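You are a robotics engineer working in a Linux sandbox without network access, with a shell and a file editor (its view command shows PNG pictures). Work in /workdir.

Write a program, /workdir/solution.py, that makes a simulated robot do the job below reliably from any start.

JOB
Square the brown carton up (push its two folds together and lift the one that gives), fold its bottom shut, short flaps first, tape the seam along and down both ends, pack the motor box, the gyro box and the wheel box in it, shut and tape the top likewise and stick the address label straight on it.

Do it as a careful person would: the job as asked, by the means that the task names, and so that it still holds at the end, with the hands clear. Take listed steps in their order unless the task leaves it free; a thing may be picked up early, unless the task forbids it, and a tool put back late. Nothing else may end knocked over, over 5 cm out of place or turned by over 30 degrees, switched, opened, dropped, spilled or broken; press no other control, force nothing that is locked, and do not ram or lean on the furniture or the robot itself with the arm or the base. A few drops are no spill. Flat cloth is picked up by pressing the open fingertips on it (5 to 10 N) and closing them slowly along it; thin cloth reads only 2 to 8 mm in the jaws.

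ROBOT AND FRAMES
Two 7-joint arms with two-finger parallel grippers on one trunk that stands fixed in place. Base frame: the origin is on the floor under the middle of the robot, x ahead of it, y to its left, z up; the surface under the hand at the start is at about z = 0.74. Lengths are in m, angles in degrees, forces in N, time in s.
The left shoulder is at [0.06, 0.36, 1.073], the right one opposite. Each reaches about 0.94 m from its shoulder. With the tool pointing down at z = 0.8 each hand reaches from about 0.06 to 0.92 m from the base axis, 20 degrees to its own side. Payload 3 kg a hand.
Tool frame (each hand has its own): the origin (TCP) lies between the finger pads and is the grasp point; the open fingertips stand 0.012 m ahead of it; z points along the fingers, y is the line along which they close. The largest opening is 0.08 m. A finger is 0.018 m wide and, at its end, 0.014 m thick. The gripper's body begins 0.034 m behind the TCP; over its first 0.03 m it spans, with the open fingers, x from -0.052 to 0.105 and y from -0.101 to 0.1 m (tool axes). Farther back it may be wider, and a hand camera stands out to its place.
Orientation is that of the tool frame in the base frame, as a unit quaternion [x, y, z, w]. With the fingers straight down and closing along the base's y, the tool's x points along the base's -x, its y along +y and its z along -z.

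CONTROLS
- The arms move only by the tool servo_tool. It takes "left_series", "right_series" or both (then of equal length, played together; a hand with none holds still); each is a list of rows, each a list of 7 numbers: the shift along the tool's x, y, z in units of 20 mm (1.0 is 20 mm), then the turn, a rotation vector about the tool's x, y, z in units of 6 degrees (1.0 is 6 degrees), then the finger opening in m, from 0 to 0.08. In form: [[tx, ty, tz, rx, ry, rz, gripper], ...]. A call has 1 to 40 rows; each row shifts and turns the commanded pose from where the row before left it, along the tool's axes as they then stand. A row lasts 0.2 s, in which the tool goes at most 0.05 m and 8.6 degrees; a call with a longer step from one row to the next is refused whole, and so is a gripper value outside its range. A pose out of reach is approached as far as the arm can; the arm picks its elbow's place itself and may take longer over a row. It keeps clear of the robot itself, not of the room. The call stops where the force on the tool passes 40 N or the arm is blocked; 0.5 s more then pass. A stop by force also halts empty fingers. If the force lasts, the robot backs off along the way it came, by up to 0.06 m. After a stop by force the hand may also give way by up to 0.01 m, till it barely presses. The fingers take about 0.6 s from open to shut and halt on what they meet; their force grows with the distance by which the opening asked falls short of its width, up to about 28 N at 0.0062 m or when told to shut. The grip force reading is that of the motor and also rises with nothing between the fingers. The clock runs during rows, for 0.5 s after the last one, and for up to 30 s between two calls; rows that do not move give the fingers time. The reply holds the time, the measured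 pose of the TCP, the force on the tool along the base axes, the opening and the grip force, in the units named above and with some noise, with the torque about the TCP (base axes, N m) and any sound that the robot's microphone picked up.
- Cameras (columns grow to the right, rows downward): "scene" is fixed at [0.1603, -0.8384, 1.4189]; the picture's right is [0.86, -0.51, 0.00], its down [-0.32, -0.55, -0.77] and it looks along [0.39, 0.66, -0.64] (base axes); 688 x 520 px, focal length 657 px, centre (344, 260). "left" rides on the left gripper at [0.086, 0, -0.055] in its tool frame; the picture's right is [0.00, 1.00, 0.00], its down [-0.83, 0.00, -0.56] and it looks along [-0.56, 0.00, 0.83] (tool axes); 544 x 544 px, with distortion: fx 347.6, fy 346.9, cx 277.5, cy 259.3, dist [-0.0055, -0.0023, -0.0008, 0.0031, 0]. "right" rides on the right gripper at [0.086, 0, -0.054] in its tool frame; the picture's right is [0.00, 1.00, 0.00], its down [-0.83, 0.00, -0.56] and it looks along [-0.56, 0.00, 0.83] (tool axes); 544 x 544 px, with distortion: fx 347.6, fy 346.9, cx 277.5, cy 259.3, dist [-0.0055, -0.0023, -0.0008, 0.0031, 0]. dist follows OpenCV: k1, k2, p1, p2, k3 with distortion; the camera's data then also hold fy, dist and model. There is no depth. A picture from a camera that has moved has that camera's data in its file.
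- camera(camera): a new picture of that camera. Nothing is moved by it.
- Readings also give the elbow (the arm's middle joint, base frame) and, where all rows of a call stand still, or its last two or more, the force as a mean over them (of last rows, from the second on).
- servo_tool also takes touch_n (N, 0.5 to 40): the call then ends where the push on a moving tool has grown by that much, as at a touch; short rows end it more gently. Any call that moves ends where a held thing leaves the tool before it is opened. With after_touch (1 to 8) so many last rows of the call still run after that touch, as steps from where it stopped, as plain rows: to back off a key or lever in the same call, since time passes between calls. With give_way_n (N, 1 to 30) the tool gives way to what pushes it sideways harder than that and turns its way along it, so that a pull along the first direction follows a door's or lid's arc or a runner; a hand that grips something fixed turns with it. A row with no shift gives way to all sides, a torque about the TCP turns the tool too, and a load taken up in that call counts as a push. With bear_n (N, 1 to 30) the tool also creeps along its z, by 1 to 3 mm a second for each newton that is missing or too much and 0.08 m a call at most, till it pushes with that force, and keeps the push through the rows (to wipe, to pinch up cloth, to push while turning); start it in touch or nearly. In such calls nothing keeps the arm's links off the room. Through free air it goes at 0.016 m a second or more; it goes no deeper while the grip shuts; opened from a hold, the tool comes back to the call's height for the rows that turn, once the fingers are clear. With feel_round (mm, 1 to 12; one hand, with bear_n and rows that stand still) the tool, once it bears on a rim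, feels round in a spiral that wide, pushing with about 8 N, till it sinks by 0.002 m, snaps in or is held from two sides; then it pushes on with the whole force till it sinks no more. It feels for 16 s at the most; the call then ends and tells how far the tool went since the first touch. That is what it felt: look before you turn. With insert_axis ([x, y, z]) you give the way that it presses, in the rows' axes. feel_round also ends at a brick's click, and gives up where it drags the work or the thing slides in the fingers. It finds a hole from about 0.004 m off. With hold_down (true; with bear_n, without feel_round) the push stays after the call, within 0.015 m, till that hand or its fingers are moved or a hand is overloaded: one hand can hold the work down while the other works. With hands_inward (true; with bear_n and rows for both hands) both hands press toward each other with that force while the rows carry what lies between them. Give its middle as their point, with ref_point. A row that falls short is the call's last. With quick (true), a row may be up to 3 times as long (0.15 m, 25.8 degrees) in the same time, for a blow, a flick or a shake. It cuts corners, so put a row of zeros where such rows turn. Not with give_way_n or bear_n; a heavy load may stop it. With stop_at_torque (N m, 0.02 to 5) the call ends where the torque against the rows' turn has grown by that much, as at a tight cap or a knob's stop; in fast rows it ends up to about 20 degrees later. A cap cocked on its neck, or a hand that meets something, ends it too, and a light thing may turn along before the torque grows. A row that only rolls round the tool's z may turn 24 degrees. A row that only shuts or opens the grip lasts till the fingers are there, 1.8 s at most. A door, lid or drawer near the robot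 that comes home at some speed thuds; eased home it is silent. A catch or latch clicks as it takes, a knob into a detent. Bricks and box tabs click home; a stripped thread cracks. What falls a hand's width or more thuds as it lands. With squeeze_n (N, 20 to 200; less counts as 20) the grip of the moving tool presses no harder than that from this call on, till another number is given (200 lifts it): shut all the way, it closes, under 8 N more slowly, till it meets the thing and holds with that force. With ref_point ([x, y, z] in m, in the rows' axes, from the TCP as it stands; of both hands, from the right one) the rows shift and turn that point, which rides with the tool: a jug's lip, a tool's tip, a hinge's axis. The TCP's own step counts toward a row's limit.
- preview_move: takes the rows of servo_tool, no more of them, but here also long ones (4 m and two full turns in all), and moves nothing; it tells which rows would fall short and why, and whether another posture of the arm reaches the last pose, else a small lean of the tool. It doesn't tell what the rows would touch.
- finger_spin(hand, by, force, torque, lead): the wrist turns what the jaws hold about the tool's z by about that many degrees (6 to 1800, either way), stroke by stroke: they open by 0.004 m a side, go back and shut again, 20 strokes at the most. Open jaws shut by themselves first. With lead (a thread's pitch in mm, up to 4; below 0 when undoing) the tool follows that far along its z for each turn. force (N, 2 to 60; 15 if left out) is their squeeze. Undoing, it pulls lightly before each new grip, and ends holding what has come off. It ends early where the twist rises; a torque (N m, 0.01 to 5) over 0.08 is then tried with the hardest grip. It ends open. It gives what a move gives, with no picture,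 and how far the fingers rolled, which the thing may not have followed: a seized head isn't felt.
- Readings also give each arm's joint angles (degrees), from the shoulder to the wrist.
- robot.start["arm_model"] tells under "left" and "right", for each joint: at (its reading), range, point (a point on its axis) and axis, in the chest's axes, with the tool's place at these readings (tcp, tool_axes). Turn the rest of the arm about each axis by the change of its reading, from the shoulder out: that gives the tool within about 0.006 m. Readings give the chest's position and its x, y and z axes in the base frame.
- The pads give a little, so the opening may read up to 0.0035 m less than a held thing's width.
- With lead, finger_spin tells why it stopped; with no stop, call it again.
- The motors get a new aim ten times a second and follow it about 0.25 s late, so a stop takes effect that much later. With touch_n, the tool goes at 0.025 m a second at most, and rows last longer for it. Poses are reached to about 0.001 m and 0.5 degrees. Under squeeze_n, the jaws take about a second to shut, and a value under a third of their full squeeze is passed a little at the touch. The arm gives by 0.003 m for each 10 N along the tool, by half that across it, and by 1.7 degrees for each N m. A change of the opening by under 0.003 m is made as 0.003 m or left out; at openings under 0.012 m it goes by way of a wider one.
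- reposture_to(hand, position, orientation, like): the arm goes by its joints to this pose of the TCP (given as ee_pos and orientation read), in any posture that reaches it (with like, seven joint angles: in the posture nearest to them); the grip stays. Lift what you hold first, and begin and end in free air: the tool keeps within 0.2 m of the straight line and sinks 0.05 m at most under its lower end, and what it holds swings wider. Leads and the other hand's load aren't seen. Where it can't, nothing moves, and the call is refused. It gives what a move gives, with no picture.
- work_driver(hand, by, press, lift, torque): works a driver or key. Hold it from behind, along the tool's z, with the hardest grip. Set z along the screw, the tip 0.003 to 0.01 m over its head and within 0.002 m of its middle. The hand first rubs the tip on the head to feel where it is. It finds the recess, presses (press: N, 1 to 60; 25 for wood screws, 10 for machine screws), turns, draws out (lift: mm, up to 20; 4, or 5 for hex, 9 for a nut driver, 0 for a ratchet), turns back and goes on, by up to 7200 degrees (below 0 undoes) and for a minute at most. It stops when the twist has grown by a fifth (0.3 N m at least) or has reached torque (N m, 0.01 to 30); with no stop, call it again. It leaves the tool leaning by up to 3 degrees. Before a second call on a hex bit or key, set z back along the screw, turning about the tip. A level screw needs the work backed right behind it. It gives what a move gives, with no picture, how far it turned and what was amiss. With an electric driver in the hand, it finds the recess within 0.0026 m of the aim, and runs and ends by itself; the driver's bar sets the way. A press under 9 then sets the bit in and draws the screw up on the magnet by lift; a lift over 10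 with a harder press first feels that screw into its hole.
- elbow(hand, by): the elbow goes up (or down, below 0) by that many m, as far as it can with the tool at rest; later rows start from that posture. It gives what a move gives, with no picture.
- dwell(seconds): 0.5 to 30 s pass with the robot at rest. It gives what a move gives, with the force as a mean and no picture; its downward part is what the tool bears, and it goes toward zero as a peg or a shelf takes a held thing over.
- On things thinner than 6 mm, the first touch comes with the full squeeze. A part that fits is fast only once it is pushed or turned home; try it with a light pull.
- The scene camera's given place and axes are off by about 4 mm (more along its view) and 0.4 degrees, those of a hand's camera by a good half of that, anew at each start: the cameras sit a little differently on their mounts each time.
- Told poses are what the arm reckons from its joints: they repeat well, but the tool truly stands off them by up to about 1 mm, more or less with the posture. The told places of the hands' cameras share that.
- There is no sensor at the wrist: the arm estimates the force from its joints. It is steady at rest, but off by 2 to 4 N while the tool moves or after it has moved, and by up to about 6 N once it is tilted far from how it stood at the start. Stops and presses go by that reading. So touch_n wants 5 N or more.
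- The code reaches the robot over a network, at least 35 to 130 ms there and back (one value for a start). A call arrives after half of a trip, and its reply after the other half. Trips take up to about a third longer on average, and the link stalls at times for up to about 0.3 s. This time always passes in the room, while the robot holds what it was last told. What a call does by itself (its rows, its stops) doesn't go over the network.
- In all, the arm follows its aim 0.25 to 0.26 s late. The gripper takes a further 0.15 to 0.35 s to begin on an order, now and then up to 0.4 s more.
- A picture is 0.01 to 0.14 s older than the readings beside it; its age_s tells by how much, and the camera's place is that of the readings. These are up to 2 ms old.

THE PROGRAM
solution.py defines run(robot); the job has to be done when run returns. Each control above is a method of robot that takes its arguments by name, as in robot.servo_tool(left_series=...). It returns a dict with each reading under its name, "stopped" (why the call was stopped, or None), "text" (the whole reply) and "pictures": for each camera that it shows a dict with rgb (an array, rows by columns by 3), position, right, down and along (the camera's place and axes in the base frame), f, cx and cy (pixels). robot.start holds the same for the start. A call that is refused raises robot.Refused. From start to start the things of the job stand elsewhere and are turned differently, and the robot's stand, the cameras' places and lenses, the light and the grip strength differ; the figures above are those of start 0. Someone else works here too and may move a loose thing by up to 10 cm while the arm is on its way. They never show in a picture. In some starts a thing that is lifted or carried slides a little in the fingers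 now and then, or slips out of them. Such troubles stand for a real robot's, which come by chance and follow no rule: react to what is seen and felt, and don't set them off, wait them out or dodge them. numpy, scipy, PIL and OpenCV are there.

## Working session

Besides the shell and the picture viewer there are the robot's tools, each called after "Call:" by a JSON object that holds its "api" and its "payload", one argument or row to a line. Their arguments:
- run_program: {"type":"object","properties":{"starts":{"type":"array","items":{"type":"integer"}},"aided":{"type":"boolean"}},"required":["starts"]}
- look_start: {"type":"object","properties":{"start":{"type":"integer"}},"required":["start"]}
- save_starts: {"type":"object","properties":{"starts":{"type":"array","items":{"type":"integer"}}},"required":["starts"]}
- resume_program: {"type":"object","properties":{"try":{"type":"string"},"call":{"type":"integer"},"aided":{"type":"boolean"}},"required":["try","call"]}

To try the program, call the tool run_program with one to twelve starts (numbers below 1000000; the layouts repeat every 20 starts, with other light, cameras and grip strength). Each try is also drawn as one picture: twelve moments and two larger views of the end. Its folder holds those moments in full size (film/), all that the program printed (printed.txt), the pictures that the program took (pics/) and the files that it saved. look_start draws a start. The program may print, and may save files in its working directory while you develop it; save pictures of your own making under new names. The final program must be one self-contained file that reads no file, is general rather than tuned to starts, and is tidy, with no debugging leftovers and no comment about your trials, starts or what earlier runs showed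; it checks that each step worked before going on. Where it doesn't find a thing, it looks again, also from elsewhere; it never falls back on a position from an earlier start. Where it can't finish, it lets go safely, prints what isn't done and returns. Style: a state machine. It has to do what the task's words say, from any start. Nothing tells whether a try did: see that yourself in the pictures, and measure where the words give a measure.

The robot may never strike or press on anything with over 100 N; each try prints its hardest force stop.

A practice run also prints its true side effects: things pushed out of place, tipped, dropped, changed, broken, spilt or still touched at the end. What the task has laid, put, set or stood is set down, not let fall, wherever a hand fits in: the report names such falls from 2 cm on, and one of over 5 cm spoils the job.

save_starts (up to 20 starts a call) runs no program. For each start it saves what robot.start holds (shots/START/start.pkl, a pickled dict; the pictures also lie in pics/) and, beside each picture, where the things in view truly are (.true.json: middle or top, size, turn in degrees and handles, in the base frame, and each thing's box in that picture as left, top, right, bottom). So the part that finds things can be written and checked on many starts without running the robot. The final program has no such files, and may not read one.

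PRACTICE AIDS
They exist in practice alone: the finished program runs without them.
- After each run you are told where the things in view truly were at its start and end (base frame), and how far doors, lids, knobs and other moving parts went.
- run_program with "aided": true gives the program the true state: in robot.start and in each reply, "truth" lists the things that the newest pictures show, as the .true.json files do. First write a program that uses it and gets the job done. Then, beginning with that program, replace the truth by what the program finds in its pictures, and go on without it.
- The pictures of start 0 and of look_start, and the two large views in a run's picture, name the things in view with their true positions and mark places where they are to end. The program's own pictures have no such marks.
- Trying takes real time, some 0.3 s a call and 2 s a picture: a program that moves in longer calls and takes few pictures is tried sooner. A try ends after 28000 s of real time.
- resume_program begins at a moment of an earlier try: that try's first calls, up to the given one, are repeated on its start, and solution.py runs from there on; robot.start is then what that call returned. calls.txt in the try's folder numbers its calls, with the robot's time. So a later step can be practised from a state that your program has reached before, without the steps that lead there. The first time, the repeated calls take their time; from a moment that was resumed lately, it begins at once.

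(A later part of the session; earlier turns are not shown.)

```bash
cd /workdir; tail -c +16001 src/f_job.py
```

```text
(0.05)])
        self.arms.park()
        return self.turn_to_bench

    def turn_to_bench(self):
        arms, carton = self.arms, self.see_carton()
        bench = self.bench = self.bench or self.room.bench("bottom").way[0].shifted(ON_FLAPS * Z)
        if apart(carton, bench) < 0.012 and carton.angle_to(bench) < 5 or self.visit > 4:
            return self.fold_short_flaps
        arms.travel({LEFT: PARK[LEFT], RIGHT: carton @ flap_pinch(0.06)}, opening=0.04)
        with arms.undone_on_trouble():
            self.work(carton, [{RIGHT: flap_pinch()}], step=0.02)
            arms.grip(RIGHT, 0)
            self.carry([carton, *between([carton, bench])], {RIGHT: flap_pinch(0.012)})
            self.work(bench, [{RIGHT: flap_pinch()}], step=0.004)
        self.carton = bench
        arms.grip(RIGHT, 0.025)
        self.work(bench, [{RIGHT: flap_pinch(0.07)}])
        return self.turn_to_bench

    # -- states: shutting an end

    def folded(self, *flaps):
        return all(self.flaps[flap] > 25 for flap in flaps)

    def fold_short_flaps(self):
        arms = self.arms
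        carton = self.see_carton() if self.end == "top" or self.visit > 1 else self.carton
        way = [(0.03, 0.042), (0.03, -0.007)]
        if self.end == "bottom":
            way += [(0.026, -0.022), (0.02, -0.03), (0.014, -0.034)]
        arms.park()
        arms.reposture(RIGHT, within_reach(RIGHT, carton @ on_short_flaps(-0.018, 0.19)[RIGHT]), ELBOW_OUT)
        self.reach(carton, on_short_flaps(-0.018, 0.1), opening=SHORT_OPENING, height=0)
        with arms.undone_on_trouble():
            self.work(carton, [on_short_flaps(-0.016, 0.042)], step=0.02)
            self.work(carton, [on_short_flaps(*stop) for stop in way], step=0.005)
        arms.dwell(6)
        self.work(carton, [on_short_flaps(*stop) for stop in way[::-1]], step=0.008)
        self.work(carton, [on_short_flaps(0.03, 0.055), on_short_flaps(-0.01, 0.1)])
        arms.travel({LEFT: PARK[LEFT]}, height=0)
        self.flaps.update(far=60, near=60)
        return self.fold_long_flaps

    def fold_long_flaps(self):
        arms, carton = self.arms, self.see_carton()
        self.check(self.folded("far", "near"), "a short flap stayed up", self.fold_short_flaps)
        first = max(min(self.flaps["left"], self.flaps["right"], 0) - 14, -85)
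        over, beside = on_long_flaps(first, 0.08, 0.018), on_long_flaps(first, 0, 0.018 * ramp(first, -40, -70))
        sweep = [on_long_flaps(angle) for angle in span(first - 1, 55, 5)]
        arms.park()
        if self.end == "bottom":
            self.reach(carton, over, opening=0.06)
            self.work(carton, [beside], step=0.02)
            self.work(carton, sweep)
        else:
            self.reach(carton, {LEFT: on_both_short_flaps(0.09), RIGHT: over[RIGHT]}, opening=0.08)
            self.work(carton, [{LEFT: on_both_short_flaps(-0.004), RIGHT: beside[RIGHT]}], step=0.008)
            self.work(carton, [{RIGHT: beat[RIGHT]} for beat in sweep])
            self.work(carton, [{LEFT: pose} for pose in (on_both_short_flaps(0.08).shifted(0.07 * Y), over[LEFT], beside[LEFT])], step=0.015)
            self.work(carton, [{LEFT: beat[LEFT]} for beat in sweep])
        self.flaps.update(left=50, right=50)
        self.work(carton, [on_long_flaps(angle) for angle in span(55, 92, 5)])
        arms.dwell(4)
        self.work(carton, [on_long_flaps(angle) for angle in span(92, 30, 10)] + [on_long_flaps(25, 0.08)])
        return self.hold_shut

    # -- states: taping an end

    def hold_shut(self):
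        """Holds the long flaps down with the left hand, and looks where that has left the carton."""
        self.flaps.update(left=50, right=50)
        arms, carton = self.arms, self.see_carton()
        self.check(self.folded("left", "right"), "a long flap stayed up", self.fold_long_flaps)
        arms.park()
        self.reach(carton, {LEFT: across_seam(0.08), RIGHT: across_far_end(0.08)}, opening=0.06)
        self.work(carton, [{RIGHT: across_far_end(-0.004)}], step=0.007)
        self.work(carton, [{LEFT: across_seam(-0.012)}], step=0.007)
        view, = self.look({RIGHT: from_the_right(carton)})
        for part in hand_parts(arms.gap(LEFT)):
            view.hide(arms.pose(LEFT)(corners(*part)))
        seen, flaps = find_carton([view], carton, dict.fromkeys(FLAPS, 90))
        self.carton = seen if apart(carton, seen) > 0.009 or carton.angle_to(seen) > 4 else carton.blend(seen, 0.3)
        expect(min(flaps.values()) > 70, "the flaps are not held shut")
        self.done.add(f"fold the {self.end} shut")
        return self.take_gun

    def take_gun(self):
        arms, room = self.arms, self.room
        room.gun = self.see(RIGHT, GUN, room.gun)
        arms.travel({RIGHT: (room.gun @ GUN_GRIP).shifted(0.07 * Z)}, opening=0.05)
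        room.gun = find_again([self.picture(RIGHT)], GUN, room.gun)
        with arms.undone_on_trouble():
            arms.move({RIGHT: [room.gun @ GUN_GRIP]}, step=0.01)
            arms.grip(RIGHT, 0)
            expect(0.017 < arms.gap(RIGHT) < 0.027, "the tape gun was missed")
            arms.move({RIGHT: gun_raised(room.gun, GUN_GRIP)}, step=0.02)
        return self.tape

    def tape(self):
        arms, carton = self.arms, self.carton
        self.fallback = self.put_gun_back
        start = (LENGTH + BOARD + 0.03, LID + 0.06, 10)
        arms.travel({RIGHT: (carton @ gun_at(0.08, LID + 0.07, 0) @ GUN_GRIP).shifted(-0.18 * carton.R[:, 1])}, height=1.1)
        arms.move({RIGHT: [carton @ gun_at(*start) @ GUN_GRIP]}, step=0.03)
        grip = find_gun_grip(self.picture(RIGHT))
        expect(grip.angle_to(GUN_GRIP) < 12, "the tape gun has tipped in the fingers")
        roller = Roller(arms, carton, grip, start)
        try:
            self.roll_tape_on(roller)
        finally:
            roller.leave()
        return self.put_gun_back

    def roll_tape_on(self, roller):
        """Up the far end, along the seam and down the near end, while the left hand holds the carton."""
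        carton, end, top = self.carton, LENGTH + BOARD, LID
        roller.go((end + 0.028, top - TAIL, FAR_LEAN))
        roller.roll_on_wall(end + ROLLER_RADIUS, top - TAIL, top - 0.026, FAR_LEAN)
        roller.go((end + ROLLER_RADIUS, top - 0.003, 10, roller.lever + 2))
        roller.slid += CREEP * roller.lever
        roller.go((end + ROLLER_RADIUS, top, 12, 3), (end + 0.007, top + 0.013, 15))
        roller.climb(end - 0.009)
        roller.go((end - 0.013, top + 0.0065, 15))
        roller.bear(0.0042)
        roller.go((end - 0.075, top + 0.0065, 15))
        self.work(carton, [{LEFT: across_seam(0.05)}], step=0.015)
        way = [across_seam(0.05).shifted(0.1 * Y), beside_seam(0.04).shifted(0.04 * Y), beside_seam(0.01)]
        self.work(carton, [{LEFT: pose} for pose in way], opening=0.08)
        self.work(carton, [{LEFT: beside_seam(-0.009)}], step=0.005)
        roller.go((-0.03, top + 0.007, -10), (-end + 0.025, top + 0.0055, -38), (-end + 0.012, top + 0.0055, -46))
        roller.bear(0.0046)
        roller.go((-end + 0.002, top + 0.0055, -50), (-end - 0.007, top + 0.009, -55), (-end - 0.017, top + 0.004, -55),
                  (-end - 0.015, top - 0.006, -55), (-end - 0.006, top - 0.01, -55, -1))
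        roller.roll_on_wall(-end - 0.008, top - 0.018, top - TAIL + 0.004, -55)
        roller.cut()

    def put_gun_back(self):
        arms, gun = self.arms, self.room.gun
        if arms.holds(RIGHT):
            arms.travel({RIGHT: gun_raised(gun, GUN_GRIP)[-1]}, height=1.1)
            grip = find_gun_grip(self.picture(RIGHT)) if self.visit < 3 else GUN_GRIP
            arms.move({RIGHT: gun_raised(gun, grip.shifted(-0.008 * X))[::-1]}, step=0.012)
            arms.grip(RIGHT, 0.05)
            arms.shift([RIGHT], 0.08 * Z)
        arms.park()
        self.flaps = dict.fromkeys(FLAPS, 90)
        return self.check_tape

    def check_tape(self):
        carton = self.see_carton()
        taped = any(is_taped(self.look(facing_ends(carton, attempt)), carton) for attempt in range(3))
        self.check(taped and min(self.flaps.values()) > 70, "the tape does not hold the seam from end to end", self.hold_shut)
        self.done.add(f"tape the {self.end}")
        return self.turn_over if self.end == "bottom" else self.take_label

    # -- states: packing

    def turn_over(self):
        arms = self.arms
        carton = self.see_carton() if self.visit > 1 else self.carton
        upright, goal = carton @ twist(Y, 180), self.room.bench("top").way[0].shifted(ON_BOTTOM * Z)
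        lifted, high = carton.shifted(0.1 * Z), place(0.53, -0.17, 0.985, 10)
        arms.park()
        arms.reposture(LEFT, upright.shifted(0.17 * Z) @ side_clamp(-25, 0.05)[LEFT], WRIST_ACROSS)
        self.reach(upright.shifted(0.07 * Z), side_clamp(-30, 0.04), opening=0.06, height=0)
        with arms.undone_on_trouble():
            self.work(upright, [side_clamp(-45, 0.02)], step=0.02)
            self.work(upright, [side_clamp(-45, -0.006)], step=0.004)
            self.carry([pose @ twist(Y, 180) for pose in (lifted, high)], side_clamp(-45, -0.006), step=0.015)
            self.check_clamp()
            self.work(high @ twist(Y, 180), [side_clamp(lean, -0.006) for lean in span(-45, -1, 5)])
            self.carry([high @ twist(Y, angle) for angle in span(-180, 0, 6)], side_clamp(-1, -0.006))
            self.work(high, [side_clamp(lean, -0.006) for lean in span(0, 30, 5)])
            self.check_clamp()
            self.carry([goal.shifted(rise * Z) for rise in (0.13, 0.02)], side_clamp(30, -0.006), step=0.015)
            self.work(goal, [side_clamp(30, -0.006)], step=0.004)
        self.carton, self.flaps, self.end, self.fallback = goal, dict.fromkeys(FLAPS, 0), "top", self.splay
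        self.work(goal, [side_clamp(30, 0.02)], step=0.006)
        self.work(goal.shifted(0.16 * Z), [side_clamp(30, 0.06)])
        arms.park()
        return self.splay

    def splay(self):
        """Bends the long top flaps outward, so that a hand fits between them."""
        arms, carton = self.arms, self.see_carton()
        arms.park()
        self.reach(carton, in_long_flaps(16, 0.05), opening=0.06)
        with arms.undone_on_trouble():
            self.work(carton, [in_long_flaps(16)], step=0.01)
            self.work(carton, [in_long_flaps(angle) for angle in span(16, -85, 6)])
        arms.dwell(5)
        self.flaps.update(left=-47, right=-47)
        self.work(carton, [in_long_flaps(angle) for angle in span(-85, -15, 10)] + [in_long_flaps(-15, 0.07)])
        return self.pack

    def pack(self):
        arms, room, carton = self.arms, self.room, self.see_carton()
        self.check(max(self.flaps["left"], self.flaps["right"]) < -25, "a long flap did not stay open", self.splay)
        name = next(iter(room.boxes))
        size, shape, (end, height) = BOXES[name], box_shape(name), PACKING[name]
        arms.park()
        room.boxes[name] = self.see(LEFT, shape, room.boxes[name])
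        shift = self.visit <= 3 and room.box_hemmed_in(name, carton)
        if shift:
            self.shift_box(name, *shift)
        arms.travel({LEFT: room.grasp(name, carton)[0].shifted(0.06 * Z)}, opening=size[1] + GRASP_SLACK)
        room.boxes[name] = find_again([self.picture(LEFT)], shape, room.boxes[name])
        hand, clear = room.grasp(name, carton)
        body = (hand.inverse() @ room.boxes[name])(corners(-size / 2, size / 2))
        with arms.undone_on_trouble():
            arms.move({LEFT: [hand.shifted(0.03 * Z), hand]}, step=0.012)
            arms.grip(LEFT, 0, squeeze_n=BOX_SQUEEZE)
            expect(abs(arms.gap(LEFT) - size[1] + 0.002) < 0.005, f"the {name} was missed")
            if clear < SCANT / 2:
                carton, _ = find_carton(self.look({RIGHT: from_the_right(carton)}), carton, self.flaps)
                arms.park([RIGHT])
            arms.travel({LEFT: carton @ in_carton(end, 0.17)}, height=1.0)
            slipped = find_slip(self.picture(LEFT), name, body, [X, Z])(body)
            slid, sunk = (slipped - body)[:, 0].mean(), slipped[:, 2].max() - body[:, 2].max()
            expect(abs(slid) < 0.016 and sunk < 0.02, f"the {name} has slid in the fingers")
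            spot = carton @ place(end * np.clip(slid, -0.008, 0.008), 0, 0)
            self.work(spot, [{LEFT: in_carton(end, 0.06)}], step=0.02)
            self.work(spot, [{LEFT: in_carton(end, height + max(sunk - 0.005, 0))}], step=0.005)
        arms.grip(LEFT, size[1] + 0.006)
        self.work(spot, [{LEFT: in_carton(end, 0.16)}], step=0.02)
        box = (carton @ in_carton(end, height + 0.004))(body)
        expect(self.picture(LEFT).shows(name, box), f"the {name} is not in the carton")
        del room.boxes[name]
        self.done.add(f"pack the {name}")
        return self.pack if room.boxes else self.fold_short_flaps

    # -- states: the label

    def take_label(self):
        arms, room = self.arms, self.room
        arms.park()
        room.feeder = self.see(LEFT, FEEDER, room.feeder)
        label = find_label([self.picture(LEFT)], room.feeder)
        arms.travel({LEFT: label @ on_label(-0.075, 0.05, 38)}, opening=0.06)
        close = find_label([self.picture(LEFT)], room.feeder)
        expect(apart(label, close) < 0.012, "the label has moved")
        label = label.blend(close, 0.5)
        with arms.undone_on_trouble():
            self.work(label, [{LEFT: on_label(-0.065, 0.018, 38)}], step=0.015)
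            self.work(label, [{LEFT: on_label(-0.031, 0.018, 38)}], step=0.006)
        arms.grip(LEFT, 0)
        self.work(label, [{LEFT: on_label(-0.028, 0.045, 38)}, {LEFT: on_label(-0.02, 0.09, 38)}], step=0.006)
        expect(not self.picture(LEFT).shows("white", label(LABEL / 2 + 0.015 * X)), "the label stayed on the feeder")
        return self.stick_label

    def stick_label(self):
        """Lays the label's free end on the lid."""
        spot = self.carton @ LABEL_ON_CARTON
        self.reach(spot, {LEFT: on_label(-0.011, 0.09, 42)}, height=1.0)
        way = ((-0.011, 0.063, 42), (-0.021, 0.05, 45), (-0.028, 0.035, 49), (-0.0314, 0.021, 52))
        self.work(spot, [{LEFT: on_label(*stop)} for stop in way], step=0.004)
        return self.release_label

    def release_label(self):
        """Holds the label's free end down with the right hand while the left lets go."""
        arms, spot = self.arms, self.carton @ LABEL_ON_CARTON
        arms.travel({RIGHT: spot @ label_press(0.06, 0.05, 35)}, opening=0.02, height=1.0)
        self.work(spot, [{RIGHT: label_press(0.03, 0.012, 35)}], step=0.01)
        self.work(spot, [{RIGHT: label_press(0.03, -0.004, 35)}], step=0.004)
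        arms.grip(LEFT, 0.008)
        self.fallback = self.press_label
        self.work(spot, [{LEFT: on_label(-0.045, 0.024, 52)}, {LEFT: on_label(-0.07, 0.03, 52)}], step=0.004)
        self.work(spot, [{LEFT: on_label(-0.085, 0.05, 52).shifted(0.05 * Y)}, {LEFT: on_label(-0.085, 0.1, 52).shifted(0.17 * Y)}], step=0.02)
        self.work(spot, [{RIGHT: label_press(0.03, 0.03, 35)}], step=0.01)
        return self.press_label

    def press_label(self):
        spot = self.carton @ LABEL_ON_CARTON
        self.arms.park([LEFT])
        self.reach(spot, {RIGHT: label_press(0.033, 0.03)}, opening=0.02, height=0)
        for x in (0.033, 0.011, -0.011, -0.033):
            self.work(spot, [{RIGHT: label_press(x, z)} for z in (0.012, -0.0035, -0.0035, 0.012)], step=0.004)
        self.arms.park()
        return self.check_label

    def check_label(self):
        spot = self.see_carton() @ LABEL_ON_CARTON
        self.arms.park([LEFT])
        self.fallback = self.take_label
        label = self.seek(lambda attempt: {RIGHT: above(spot.p, attempt)},
                          lambda views: fit_shape(views, STUCK_LABEL, [spot.p], spot.yaw + span(-90, 90, 6)))
        self.check(abs(wrap(label.yaw - spot.yaw, 180)) < 8, "the label is crooked", None)
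        self.done.add("stick the label on")
        return None


def run(robot):
    Job(robot).run()
```

```bash
cd /workdir; cat dev/build.sh; cat dev/harness.py; cat dev/extra_std.py; cat dev/env.py; ls dev tmp | head -120
```

```text
#!/bin/bash
cd /workdir; echo "$@" > dev/stop
cat src/a_base.py src/b_arms.py src/c_moves.py src/d_eyes.py src/e_room.py src/f_job.py dev/harness.py dev/ctruth.py dev/truth.py dev/extra.py > solution.py; python3 -m py_compile solution.py
OMP_NUM_THREADS=1 python3 -c "import runpy,os; os.chdir('/tmp'); runpy.run_path('/workdir/solution.py')" || echo BUILD BROKEN

# ================= dev harness
import pickle, glob, builtins, sys, os, traceback, time as _time
np.set_printoptions(suppress=True,linewidth=200,precision=4)
_log=open('log.txt','w')
def print(*a,**k): builtins.print(*a,file=_log,flush=True)
class Spy:
    def __init__(s,r): s.r=r; s.start=r.start; s.n=0; s.state=''; s.T={}
    def __getattr__(s,k):
        f=getattr(s.r,k)
        if not callable(f) or k in('preview_move','Refused'): return f
        def g(*a,**kw):
            s.n+=1; r=f(*a,**kw); s.reply=r
            if k=='camera':
                T={t['name'].replace('brown carton','C').strip():t for t in r.get('truth',[]) if 'centre' in t}
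                pic=r['pictures'][kw['camera']]
                if getattr(s,'keep',True):
                    os.makedirs('data',exist_ok=True)
                    c=kw['camera']; A=s.job.arms; s.T.update(T); s.last=T
                    pickle.dump(dict(T=T,state=s.state,cam=c,hand=tuple(A.pose(c)) if c in HANDS else None,gap=A.gap(c) if c in HANDS else 0,err=s.job.mount_errors.get(c),white=s.job.whites.get(c),carton=tuple(s.job.carton or ()),pic={k:v for k,v in pic.items() if k!='rgb'},png=cv2.imencode('.png',pic['rgb'])[1]),open('data/%03d_%s_%s.pkl'%(s.n,s.state,kw['camera']),'wb'))
            else:
                extra=[l for l in r['text'].split('\n') if ('out of reach' in l or 'itself' in l)]
                if r['stopped'] and 'changed by' not in r['stopped']: print('   STOP',s.n,r['stopped'][:300])
                snd=[r[k] for k in r if 'heard' in k and r[k] and (VERB or str(r[k]).replace('rip','').strip(', '))]
                if snd and getattr(s,'sounds',True): print('   SOUND',s.n,snd)
                if extra: print('   NOTE',s.n,str(extra)[:300])
            return r
        return g
def tline(T):
    s=''
    for n,t in sorted(T.items()):
        if n.startswith('C ') and 'now' in t and abs(t['now'])>1.6 and n not in('C back wall',) and not(n=='C right wall' and 'C left wall' in T): s+=' %s=%g'%(''.join(w[0] for w in n.split()[1:]),t['now'])
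    if 'C' in T: s+=' | C %s yaw %s tilt %s'%(T['C']['centre'],T['C']['yaw'],T['C']['tilt'])
    return s
def peek(job,*cams,tag=''):
    L=job.arms.reading; f=lambda v,n:' '.join('%.*f'%(n,x) for x in v); T={}
    job.robot.keep=False
    for c in (cams or ('left','right')):
        if c: T.update({t['name'].replace('brown carton','C').strip():t for t in job.robot.camera(camera=c).get('truth',[]) if 'centre' in t})
    job.robot.keep=True
    print('  %d t=%.0f %s'%(job.robot.n,L['time_s'],tag),*['%s[%s] F[%s] g%.1f j4=%.0f|'%(h[0],f(L[h+'_ee_pos'],3),f(L[h+'_ft_force'],0),1000*L[h+'_finger_gap'],L[h+'_joint angles'][3]) for h in HANDS],*[L[k] for k in L if 'heard' in k],tline(T))
    return T
def joints(job):
    L=job.arms.reading
    for h in HANDS: print('     ',h[0],np.round(L[h+'_joint angles']).astype(int),'elbow',np.round(L[h+'_elbow'],2))
def plain(o):
    if isinstance(o,Pose): return ('__pose__',o.p,o.R)
    if isinstance(o,Counter): return o
    if isinstance(o,dict): return {k:plain(v) for k,v in o.items()}
    if type(o) in(list,tuple): return type(o)(plain(v) for v in o)
    if type(o).__name__ in('Room',): return ('__obj__',type(o).__name__,plain(o.__dict__))
    return o
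def unplain(o):
    if type(o) is tuple and len(o)==3 and isinstance(o[0],str):
        if o[0]=='__pose__': return Pose(o[1],o[2])
        if o[0]=='__obj__': x=object.__new__(globals()[o[1]]); x.__dict__.update(unplain(o[2])); return x
    if isinstance(o,Counter): return o
    if isinstance(o,dict): return {k:unplain(v) for k,v in o.items()}
    if type(o) in(list,tuple): return type(o)(unplain(v) for v in o)
    return o
def mark(job,name):
    L=job.arms.reading
    job.arms.dwell(0.5); L=job.arms.reading
    pickle.dump(dict(t=L['time_s'],p=np.r_[L['left_ee_pos'],L['right_ee_pos']],state=name,n=job.robot.n,
        job=plain({k:v for k,v in job.__dict__.items() if k not in('robot','arms') and not callable(v) or isinstance(v,Pose)}),arms=plain(dict(aim=job.arms.aim,opening=job.arms.opening))),open('ck_%03d_%s.pkl'%(job.robot.n,name),'wb'))
    print('==',name,'call',job.robot.n,'t=%.0f'%L['time_s']); job.robot.state=name
def resume(job):
    st=job.robot.start
    if st['time_s']==0: return None
    key=np.r_[st['left_ee_pos'],st['right_ee_pos']]
    for f in sorted(glob.glob('/workdir/runs/*/ck_*_*.pkl'),reverse=True):
        c=pickle.load(open(f,'rb'))
        if 'job' in c and abs(c['t']-st['time_s'])<0.35 and np.abs(c['p']-key).max()<0.0015:
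            job.__dict__.update(unplain(c['job'])); job.arms.__dict__.update(unplain(c['arms'])); job.robot.n=c['n']; print('resumed',f); job.robot.state=c['state']
            return getattr(job,c['state'])
    raise RuntimeError('no checkpoint')
_take=Job.tape
def tape(self):
    print('      r [grip force]',self.arms.reading['right_finger_force']); return _take(self)
Job.tape=tape
import sys,glob,os; sys.path.insert(0,'/workdir/dev')
exec(''.join(open('/workdir/src/'+f).read() for f in ('a_base.py','b_arms.py','c_moves.py','d_eyes.py','e_room.py')))
from data import load,sheet
from lay import truth
exec(open('/workdir/dev/scene.py').read())
np.set_printoptions(suppress=True,precision=3,linewidth=200)
def files(s,pat='survey'): return sorted(glob.glob('/workdir/runs/04[678]_start%d/data/*%s*.pkl'%(20+s,pat)))
def view(d):
    if isinstance(d,str): d=load(d)
    p=d['pic']; H=Pose(*d['hand']) if 'hand' in d else Pose(vec(*p['position']),np.column_stack([p[a] for a in('right','down','along')]))@CAMERA.inverse()
    v=View(p,H,d.get('gap',0.08),d.get('white')); v.rgb=p['rgb']; v.T=d['T']; v.cam=d['cam']; return v
def views(s,pat='survey'):
    E={h:find_mount_error([view(f) for f in files(s)+files(s,'near') if f.endswith(h+'.pkl')]) for h in HANDS}
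    return [v.correct(E[v.cam]) for v in [view(f) for f in files(s,pat) if 'scene' not in f]]
exec(open('/workdir/dev/ctruth.py').read())
def overlay(v,parts):
    im=v.rgb.astype(np.uint8).copy()
    for p in parts: cv2.polylines(im,[cv2.convexHull(v.pixels(p).astype(np.int32))],True,(0,255,0),1)
    return im
def rviews(run,n):
    """views of the pictures with call numbers n"""
    out=[]
    for k in n:
        f,=glob.glob('/workdir/runs/%s/data/%03d_*.pkl'%(run,k)); d=load(f); v=view(d)
        if d.get('err') is not None: v.correct(d['err'])
        v.carton=Pose(*d['carton']) if d.get('carton') else None; out.append(v)
    return out
import pickle
def unplain(o):
    if type(o) is tuple and len(o)==3 and isinstance(o[0],str):
        if o[0]=='__pose__': return Pose(o[1],o[2])
        if o[0]=='__obj__': x=object.__new__(globals()[o[1]]); x.__dict__.update(unplain(o[2])); return x
    if isinstance(o,dict): return {k:unplain(v) for k,v in o.items()}
    if type(o) in(list,tuple): return type(o)(unplain(v) for v in o)
    return o
def ck(run,n): return unplain(pickle.load(open(glob.glob('/workdir/runs/%s/ck_%03d_*.pkl'%(run,n))[0],'rb'))['job'])
dev:
base1.py
bias
brief.py
build.sh
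ctruth.py
data.py
dry.py
e1.py
e10.py
e11.py
e12.py
e13.py
e14.py
e15.py
e16.py
e2.py
e3.py
e4.py
e5.py
e6.py
e7.py
e8.py
e9.py
env.py
extra.py
extra_roller.py
extra_square.py
extra_std.py
from.sh
harness.py
kin.py
last.sh
lay.py
lib0.py
logs.sh
maps.py
mont.py
pics.py
scene.py
show.py
stop
sub.py
tails.sh
track.py
truth.py
vis.py
x1.py
x2.py
x3.py
x4.py
x5.py

tmp:
a.py
c1.py
crop.py
e.py
ed.py
f1.py
f2.py
f3.py
f4.py
f5.py
f6.py
f_job_keep.py
g.py
g0.png
g1.png
g1.py
g2.png
g2.py
g3.png
g3.py
g4.py
h.py
handleaf.py
k1.py
k10.py
k11.py
k12.py
k13.py
k2.py
k20.py
k21.py
k22.py
k3.pkl
k3.py
k30.py
k31.py
k32.py
k33.py
k4.py
k40.py
k41.py
k42.py
k5.py
k6.py
k7.py
k8.py
k9.py
m.png
m1.png
m1.py
m2.png
m2.py
m3.py
map.py
o1.txt
o2.txt
p0.txt
p1
p1.py
p1.txt
p2
p2.py
p2.txt
plan.py
plan2.py
rooms.pkl
```

```bash
cd /workdir; cat dev/truth.py; echo ------; cat dev/ctruth.py; echo ------; cat dev/extra_square.py; echo -----; cat dev/sub.py; cat dev/brief.py; cat dev/track.py
```

```text
SPY=[None]; QUAL=[0]
_fit=fit
def fit(*a):
    r=_fit(*a); QUAL[0]=r[1]; return r
def _wrap(name,report):
    f=globals()[name]
    def g(*a,**k):
        try: r=f(*a,**k)
        except Trouble as e: print('   %d %s: %s q%.2f'%(SPY[0].n,name,e,QUAL[0])); raise
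        T={}
        for v in a[0]: T.update(getattr(v,'T',{}))
        print('   %d %s'%(SPY[0].n,report(r,T,*a)))
        return r
    globals()[name]=g
def _shape(P,T,views,shape,*a):
    n=shape.name; e=''
    try:
        if n=='carton': t=T['C']; Q=place(*t['centre'][:2],TABLE,t['yaw'])@place(0.069,0,0)
        elif n=='tape gun': t=T['red tape gun']; Q=place(*t['centre'][:2],GUN_HEIGHT,t['yaw'])@place(-0.0523,-0.0173,0)
        elif n=='label feeder': t=T['address label']; Q=place(*t['centre'][:2],0.815,t['yaw']+90)@place(0.038,0,0)
        elif n=='label': t=T['address label']; Q=place(*t['centre'][:2],0.833,t['yaw']+90)
        else: t=T[n]; Q=place(*t['centre'],t['yaw'])
        e='err '+perr(P,Q,shape.period)
    except KeyError: pass
    q=agreement(views,[(c,w,[P(p) for p in ps]) for c,w,ps in shape.layers])
    return '%s at %.3f %.3f %.0f %s q%.2f'%(n,*P.p[:2],P.yaw,e,q[0]/max(q[1],1))
def _tube(r,T,*a):
    e=''
    try: Q,sh=true_tube(T); e='err %s (%.1f)'%(perr(r[0],Q),sh)
    except Exception: pass
    return 'tube at %.3f %.3f %.0f shear %.1f %s q%.2f'%(*r[0].p[:2],r[0].yaw,r[1],e,QUAL[0])
def _carton(r,T,*a):
    e=''; fs=lambda d:' '.join('%.0f'%x for x in d.values())
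    try: Q,fl=true_carton(T,r[0]); e='(%s) err %s sh %s'%(fs(fl),perr(r[0],Q),T.get('C left wall',{}).get('now'))
    except Exception: pass
    return 'carton at %.3f %.3f %.0f flaps %s %s q%.2f'%(*r[0].p[:2],r[0].yaw,fs(r[1]),e,QUAL[0])
_wrap('fit_shape',_shape); _wrap('find_tube',_tube); _wrap('find_carton',_carton); _wrap('is_taped',lambda r,*a:'taped %s'%r)
_picture=Job.picture
def picture(self,hand):
    v=_picture(self,hand); v.T=self.robot.last; g=v.T.get('red tape gun')
    if g and hand==RIGHT and self.arms.holds(RIGHT):
        a,b=1e3*v.hand.inverse()(g['centre'])-vec(-35,17,0),1e3*v.hand.inverse()(g["handles"][0])-vec(59,0,0)
        if max(np.abs(a).max(),np.abs(b).max())>2.5: print('   gun in hand',np.round(a),np.round(b))
    return v
Job.picture=picture
_leave=Roller.leave
def leave(self): print('   roller skew %.0f slid %.1f gap %.1f'%(self.skew,1e3*self.slid,1e3*self.arms.gap(RIGHT))); _leave(self)
Roller.leave=leave
_cc=Job.check_clamp
def cc(self):
    if self.arms.squeeze()<0.005: print('   squeeze %.1f'%(1e3*self.arms.squeeze()))
    _cc(self)
Job.check_clamp=cc
VERB=False
def run(robot):
    job=Job(Spy(robot)); job.robot=job.arms.robot; SPY[0]=job.robot; job.robot.job=job; state=resume(job); first=state is not None; state=state or job.survey
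    stop=open('/workdir/dev/stop').read().split()
    try:
        while state:
            if not first: mark(job,state.__name__)
            if state.__name__ in stop and not first: break
            first=False; n=sum(job.troubles.values())
            state=job.step(state)
            if sum(job.troubles.values())>n:
                peek(job,'scene','left','right'); joints(job)
                if 'trouble' in stop: break
        else: job.let_go()
    except Exception as e: print('FAIL',traceback.format_exc()[-700:])
    print('end',job.robot.n,job.arms.reading['time_s'],'not done:',[s for s in STEPS if s not in job.done])
_fih=find_slip
def find_slip(view,name,body,w):
    r=_fih(view,name,body,w); e=''
    if name in view.T: e='true %s tilt %s'%(np.round(1e3*(view.hand.inverse()(view.T[name]['centre'])-body.mean(0)),1),view.T[name].get('tilt'))
    if name!='red' or r.angle_to(twist(Z,0))>1.2: print('   in hand',name,np.round(1e3*(r(body)-body).mean(0),1),round(r.angle_to(twist(Z,0)),1),'q%.2f'%QUAL[0],e)
    return r
------
def middle(T):
    for a,b in(('C','C back wall'),('C left wall','C right wall')):
        if a in T and b in T: return (vec(*T[a]['centre'])+vec(*T[b]['centre']))/2
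def true_tube(T): return place(*middle(T)[:2],ON_SIDE,T['C']['yaw']),90-T['C left wall']['now']
def true_carton(T,guess):
    c=middle(T)
    yaw=T['C']['yaw'] if 'C' in T else heading(vec(*T['C left wall']['centre'])-vec(*T['C right wall']['centre']))
    P=place(*c[:2],guess.p[2],guess.yaw+wrap(yaw-guess.yaw,180)); flaps=dict(far=0,near=0,left=0,right=0)
    for n,t in T.items():
        if n.endswith('flap'):
            q=P.inverse()(t['centre'])
            if ('bottom' in n)==(guess.p[2]>0.82): flaps[('left' if q[1]>0 else 'right') if n.split()[1] in('front','back') else ('far' if q[0]>0 else 'near')]=t['now']
    return P,flaps
def perr(P,T,period=360):
    d=T.inverse()(P.p)*1e3; return '%5.1f %5.1f %5.1f'%(d[0],d[1],wrap(P.yaw-T.yaw,period))
------
_work=Job.work
def work(self,frame,beats,**o):
    if self.robot.state!='square_up': return _work(self,frame,beats,**o)
    A=self.arms; n=3 if len(beats)>8 and len(beats[0])==1 else 99
    for i in range(0,len(beats),n):
        try: r=_work(self,frame,beats[i:i+n],**o)
        finally:
            self.robot.keep=False; T={t['name'].replace('brown carton','C').strip():t for t in self.robot.camera(camera='left').get('truth',[]) if 'centre' in t}; self.robot.keep=True
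            print('  ',self.robot.n,*['%s %s give %s F %s'%(h[0],np.round(1e3*frame.inverse()(A.pose(h).p))[::2],np.round(1e3*(A.pose(h).p-A.aim[h].p)@frame.R,1),np.round(vec(*A.reading[h+'_ft_force'])@frame.R)) for h in HANDS],'lw',T.get('C left wall',{}).get('now'),np.round(1e3*frame.inverse()(T['C']['centre'])) if 'C' in T else '',T['C']['tilt'] if 'C' in T else '')
    return r
Job.work=work
-----
def sub(f,a,b):
    f='/workdir/src/'+f; s=open(f).read(); assert s.count(a)==1,(f,s.count(a),a); open(f,'w').write(s.replace(a,b))
def cut(f,a,b,new):
    f='/workdir/src/'+f; s=open(f).read(); assert s.count(a)==1,(f,s.count(a),a); i=s.index(a); j=s.index(b,i+1) if b else len(s); open(f,'w').write(s[:i]+new+s[j:])
import sys,glob,re
for d in sorted(glob.glob('/workdir/runs/%s*'%sys.argv[1])):
    print('####',d.split('/')[-1]); state=''
    try: L=open(d+'/log.txt').read().split('\n')
    except OSError: continue
    for l in L:
        if l.startswith('=='): state=l[3:]; continue
        m=re.search(r'err +(\S+) +(\S+) +(\S+)',l)
        if m:
            if max(abs(float(m[1])),abs(float(m[2])))<6 and abs(float(m[3]))<3: continue
        elif re.match(r' +\d+ (tape gun|carton|tube|label|\w+ box).* at ',l) or 'taped True' in l or re.match(r' +[lr] \[',l) or not l: continue
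        if re.search(r"SOUND.*\['(rip, )*snap(, rip)*'\]",l): continue
        m=re.search(r'roller skew (\S+) slid (\S+) gap (\S+)',l)
        if m and abs(float(m[2])-3)<6 and float(m[3])<24: continue
        m=re.search(r'in hand \w+ box \[ *(\S+) +\S+ +(\S+) *\] (\S+)',l)
        if m and abs(float(m[1]))<4.5 and float(m[3])<5: continue
        m=re.search(r'in hand red .*\] (\S+)',l)
        if m and float(m[1])<2.6: continue
        if state: print(' ['+state+']'); state=''
        print(l[:int(sys.argv[2]) if len(sys.argv)>2 else 170])
import sys,glob,pickle
last=None
for f in sorted(glob.glob('/workdir/runs/%s/data/*.pkl'%sys.argv[1])):
    t=pickle.load(open(f,'rb'))['T'].get(sys.argv[2])
    if t:
        k=(tuple(t['centre']),t['yaw'],t.get('tilt'))
        if k!=last: 
            if last: print('   until',prev)
            print(f.split('/')[-1],k)
        last=k; prev=f.split('/')[-1]
```

```bash
cd /workdir; python3 dev/brief.py 105_start90 200 | grep -v "^ *[0-9]* t=" | sed -n '/== pack/,$p' | head -30;  python3 dev/brief.py 105_start83 200 | grep -v "^ *[0-9]* t=" | sed -n '/== pack/,$p' | head -40; python3 dev/track.py 105_start90 "motor box"; python3 dev/track.py 105_start83 "wheel box"
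```

```text
004_survey_left.pkl ((0.33, -0.038, 0.758), 9.0, 0)
   until 016_make_room_left.pkl
023_make_room_left.pkl ((0.292, -0.001, 0.758), -5.0, 0)
   until 058_square_up_right.pkl
077_place_tube_left.pkl ((0.291, 0.0, 0.758), -5.0, 0)
   until 264_pack_left.pkl
270_pack_left.pkl ((0.424, -0.133, 0.936), -161.0, 0)
   until 270_pack_left.pkl
276_pack_left.pkl ((0.426, -0.137, 0.765), -161.0, 0)
   until 341_pack_left.pkl
347_pack_left.pkl ((0.425, -0.135, 0.765), -161.0, 0)
   until 353_fold_short_flaps_right.pkl
367_fold_long_flaps_left.pkl ((0.438, -0.13, 0.765), -162.0, 0)
   until 369_fold_long_flaps_right.pkl
383_hold_shut_left.pkl ((0.439, -0.131, 0.765), -163.0, 0)
004_survey_left.pkl ((0.46, 0.068, 0.755), 69.0, 0)
   until 016_make_room_left.pkl
023_make_room_left.pkl ((0.461, 0.069, 0.755), 85.0, 0)
   until 027_make_room_left.pkl
034_make_room_left.pkl ((0.46, 0.068, 0.755), 91.0, 0)
   until 348_pack_left.pkl
358_pack_left.pkl ((0.47, 0.129, 0.755), 93.0, 0)
   until 367_pack_left.pkl
382_pack_left.pkl ((0.561, -0.27, 0.762), -171.0, 0)
```

```bash
cd /workdir; for r in 105_start90 105_start83; do echo $r; sed -n '/== pack/,$p' runs/$r/log.txt | cut -c1-220 | grep -v "^ *[lr] \[" | head -75 | tail -52; done
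```

```text
105_start90
   in hand wheel box [-0.3  0.  -0.2] 0.6 q0.64 true [-0.6  0.3  0.5] tilt 0
== fold_short_flaps call 348 t=727
   353 carton at 0.461 -0.116 19 flaps 0 -2 -49 -49 (-0 -0 -49 -49) err   0.9  -0.5   0.9 sh 87.2 q0.74
== fold_long_flaps call 364 t=769
   369 carton at 0.474 -0.113 17 flaps 60 60 -51 -49 (58 61 -49 -49) err   0.6  -1.0  -0.3 sh 87.2 q0.79
== hold_shut call 380 t=821
   385 carton at 0.474 -0.113 18 flaps 76 74 50 52 (88 88 50 50) err   0.6  -0.3   0.6 sh 88.5 q0.93
   392 carton at 0.474 -0.112 17 flaps 90 90 90 90 (90 90 90 90) err   0.4   0.8   0.0 sh 88.5 q0.91
== take_gun call 393 t=850
   396 tape gun at 0.438 -0.483 13 err  -0.1  -0.6   0.5 q0.93
   399 tape gun at 0.439 -0.483 12 err   0.5  -0.2   0.3 q0.86
== tape call 403 t=869
   gun in hand [-0.  0.  7.] [-1.  0. 13.]
   in hand red [-1.2  0.  11. ] 12.2 q0.76 
tape: the tape gun has tipped in the fingers
  410 t=879  l[0.418 -0.135 0.847] F[-2 1 22] g59.5 j4=121| r[0.656 -0.054 1.060] F[1 -0 -5] g22.0 j4=95|  bbf=90.1 btf=90.3 fbf=90.1 ftf=90.4 ltf=90 lw=88.5 rbf=89.7 rtf=90 | C [0.452, -0.047, 0.786] yaw 17.0 tilt 90
== put_gun_back call 411 t=881
   gun in hand [-1.  0.  7.] [-1. -0. 13.]
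   in hand red [-1.   1.3 10. ] 11.1 q0.76 
== check_tape call 420 t=905
   425 carton at 0.475 -0.112 18 flaps 90 90 82 82 (88 88 52 52) err   0.6  -0.2   0.5 sh 88.5 q0.95
   430 taped False
   435 taped False
   440 taped False
check_tape: the tape does not hold the seam from end to end
  443 t=925  l[0.560 0.039 1.016] F[1 -0 1] g79.4 j4=113| r[0.392 -0.265 1.015] F[0 -0 -1] g79.8 j4=168|  bbf=90 btf=52.2 ftf=52.3 ltf=87.9 lw=88.5 rtf=87.9 | C [0.453, -0.046, 0.786] yaw 17.0 tilt 90
== hold_shut call 444 t=927
   449 carton at 0.475 -0.112 17 flaps 90 90 54 54 (88 88 52 52) err   0.5  -0.2   0.3 sh 88.5 q0.94
   456 carton at 0.475 -0.111 17 flaps 90 90 90 90 (90 90 90 90) err  -0.1   0.6  -0.2 sh 88.5 q0.91
== take_gun call 457 t=954
   460 tape gun at 0.433 -0.486 13 err  -0.2  -0.2   0.7 q0.93
   463 tape gun at 0.434 -0.485 12 err   1.0   0.1   0.4 q0.85
== tape call 467 t=974
   in hand red [-0.  -0.3  1.9] 2.1 q0.82 
   SOUND 474 ['snap, rip']
   SOUND 490 ['snap, rip']
   roller skew 7 slid 2.0 gap 23.1
   SOUND 491 ['snap']
== put_gun_back call 493 t=1032
   in hand red [-0.   1.8  1.1] 1.2 q0.82 
== check_tape call 503 t=1060
   508 carton at 0.476 -0.112 18 flaps 90 90 90 90 (90 90 90 90) err   1.0  -0.0   0.8 sh 88.5 q0.88
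   513 taped True
== take_label call 514 t=1073
   518 label feeder at 0.611 0.083 12 err  -1.9  -0.2   0.1 q0.82
   521 label feeder at 0.612 0.084 12 err  -1.3   0.7   0.2 q0.81
== stick_label call 528 t=1100
== release_label call 531 t=1108
== press_label call 539 t=1128
== check_label call 548 t=1158
   553 carton at 0.475 -0.112 18 flaps 90 90 90 90 (90 90 90 90) err   0.8   0.0   0.4 sh 88.5 q0.69
   557 label at 0.470 -0.081 19 err  -1.0  -0.2   0.5 q0.61
105_start83
== pack call 287 t=593
   292 carton at 0.524 -0.286 10 flaps -2 -4 -49 -49 (-0 -0 -48 -48) err   1.2   0.8   0.6 sh 87.2 q0.96
   296 motor box at 0.347 -0.014 5 err  -2.0  -0.2  -0.4 q0.84
   299 motor box at 0.349 -0.013 5 err   0.6   1.0  -0.3 q0.95
   in hand motor box [-1.9  0.  -0.6] 1.1 q0.41 true [-1.4  0.8 -1.3] tilt 0
== pack call 311 t=636
   316 carton at 0.522 -0.284 10 flaps -2 -4 -49 -49 (-0 -0 -48 -48) err   1.2   1.2   0.5 sh 87.2 q0.83
   320 gyro box at 0.349 0.103 142 err  -1.0  -1.8   0.0 q0.95
   323 gyro box at 0.350 0.104 141 err  -0.8  -0.8  -0.5 q0.98
   in hand gyro box [-1.8  0.   1.6] 1.5 q0.69 true [-0.2  0.6  0.8] tilt 2
== pack call 336 t=680
   341 carton at 0.522 -0.284 9 flaps -2 -4 -49 -49 (-0 -0 -48 -48) err   1.4   1.2   0.5 sh 87.1 q0.80
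   345 wheel box at 0.458 0.068 90 err  -0.4   1.9  -0.6 q0.96
   348 wheel box at 0.459 0.069 91 err   1.3   1.1   0.2 q1.00
   STOP 351 stopped in row 5 (left hand): the held thing left the tool; the commanded pose is now the measured one
pack: a thing has slipped out of the fingers
  354 t=705  l[0.459 0.084 0.894] F[1 0 -1] g6.5 j4=140| r[0.441 -0.519 1.079] F[-0 2 -1] g79.9 j4=142|  btf=-48.5 fbf=90.2 ftf=-47.6 lw=87.1 | C [0.507, -0.217, 0.786] yaw 9.0 tilt 90
== pack call 355 t=706
   360 carton at 0.522 -0.284 10 flaps -2 -4 -49 -49 (-0 -0 -48 -48) err   1.1   1.3   0.5 sh 87.1 q0.80
   364 wheel box at 0.468 0.130 94 err   0.7   1.8   1.1 q0.97
   367 wheel box at 0.469 0.131 93 err   1.7   1.4   0.5 q1.00
   NOTE 370 ['left hand out of reach, approached as far as the arm can: row 35 (row 35: the arm is stretched; short by 0.011 m and 2.0 degrees)']
   NOTE 372 ['left hand out of reach, approached as far as the arm can: row 25 (row 25: the arm is stretched; short by 0.012 m and 0.0 degrees)']
   NOTE 373 ['left hand out of reach, approached as far as the arm can: row 3 (row 3: the arm is stretched; short by 0.016 m and 0.0 degrees)']
pack: the left hand fell short
  376 t=749  l[0.548 -0.274 0.971] F[-0 1 -0] g43.5 j4=25| r[0.440 -0.520 1.081] F[-0 1 -1] g79.9 j4=142|  bbf=90 btf=-48.5 fbf=90.2 ftf=-47.6 lw=87.1 rbf=91.2 | C [0.507, -0.217, 0.786] yaw 9.0 tilt 90
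== pack call 377 t=750
   SOUND 378 ['thud']
   NOTE 378 ['left hand out of reach, approached as far as the arm can: row 1 (row 1: the arm is stretched; short by 0.012 m and 0.0 degrees)']
   384 carton at 0.522 -0.284 9 flaps -2 -4 -49 -49 (-0 -0 -48 -48) err   1.2   1.2   0.4 sh 87.1 q0.73
   388 fit_shape: the wheel box was not found q-0.11
   391 fit_shape: the wheel box was not found q-0.42
   394 fit_shape: the wheel box was not found q-0.22
pack: the wheel box was not found
  397 t=779  l[0.403 0.093 1.068] F[-2 1 -0] g79.6 j4=138| r[0.440 -0.520 1.080] F[-0 2 0] g79.9 j4=142|  bbf=90 btf=-48.4 ftf=-47.6 lw=87.1 | C [0.507, -0.217, 0.786] yaw 9.0 tilt 90
== pack call 398 t=781
   403 carton at 0.522 -0.284 9 flaps -2 -4 -49 -49 (-0 -0 -48 -48) err   1.2   1.2   0.4 sh 87.1 q0.73
   407 fit_shape: the wheel box was not found q-0.34
   410 fit_shape: the wheel box was not found q0.00
   413 fit_shape: the wheel box was not found q-0.38
pack: the wheel box was not found
  416 t=806  l[0.403 0.093 1.069] F[-0 0 -1] g79.6 j4=138| r[0.440 -0.520 1.080] F[1 1 -1] g79.9 j4=142|  bbf=90 btf=-48.4 ftf=-47.6 lw=87.1 | C [0.507, -0.217, 0.786] yaw 9.0 tilt 90
end 417 808.0 not done: ['pack the wheel box', 'fold the top shut', 'tape the top', 'stick the label on']
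```

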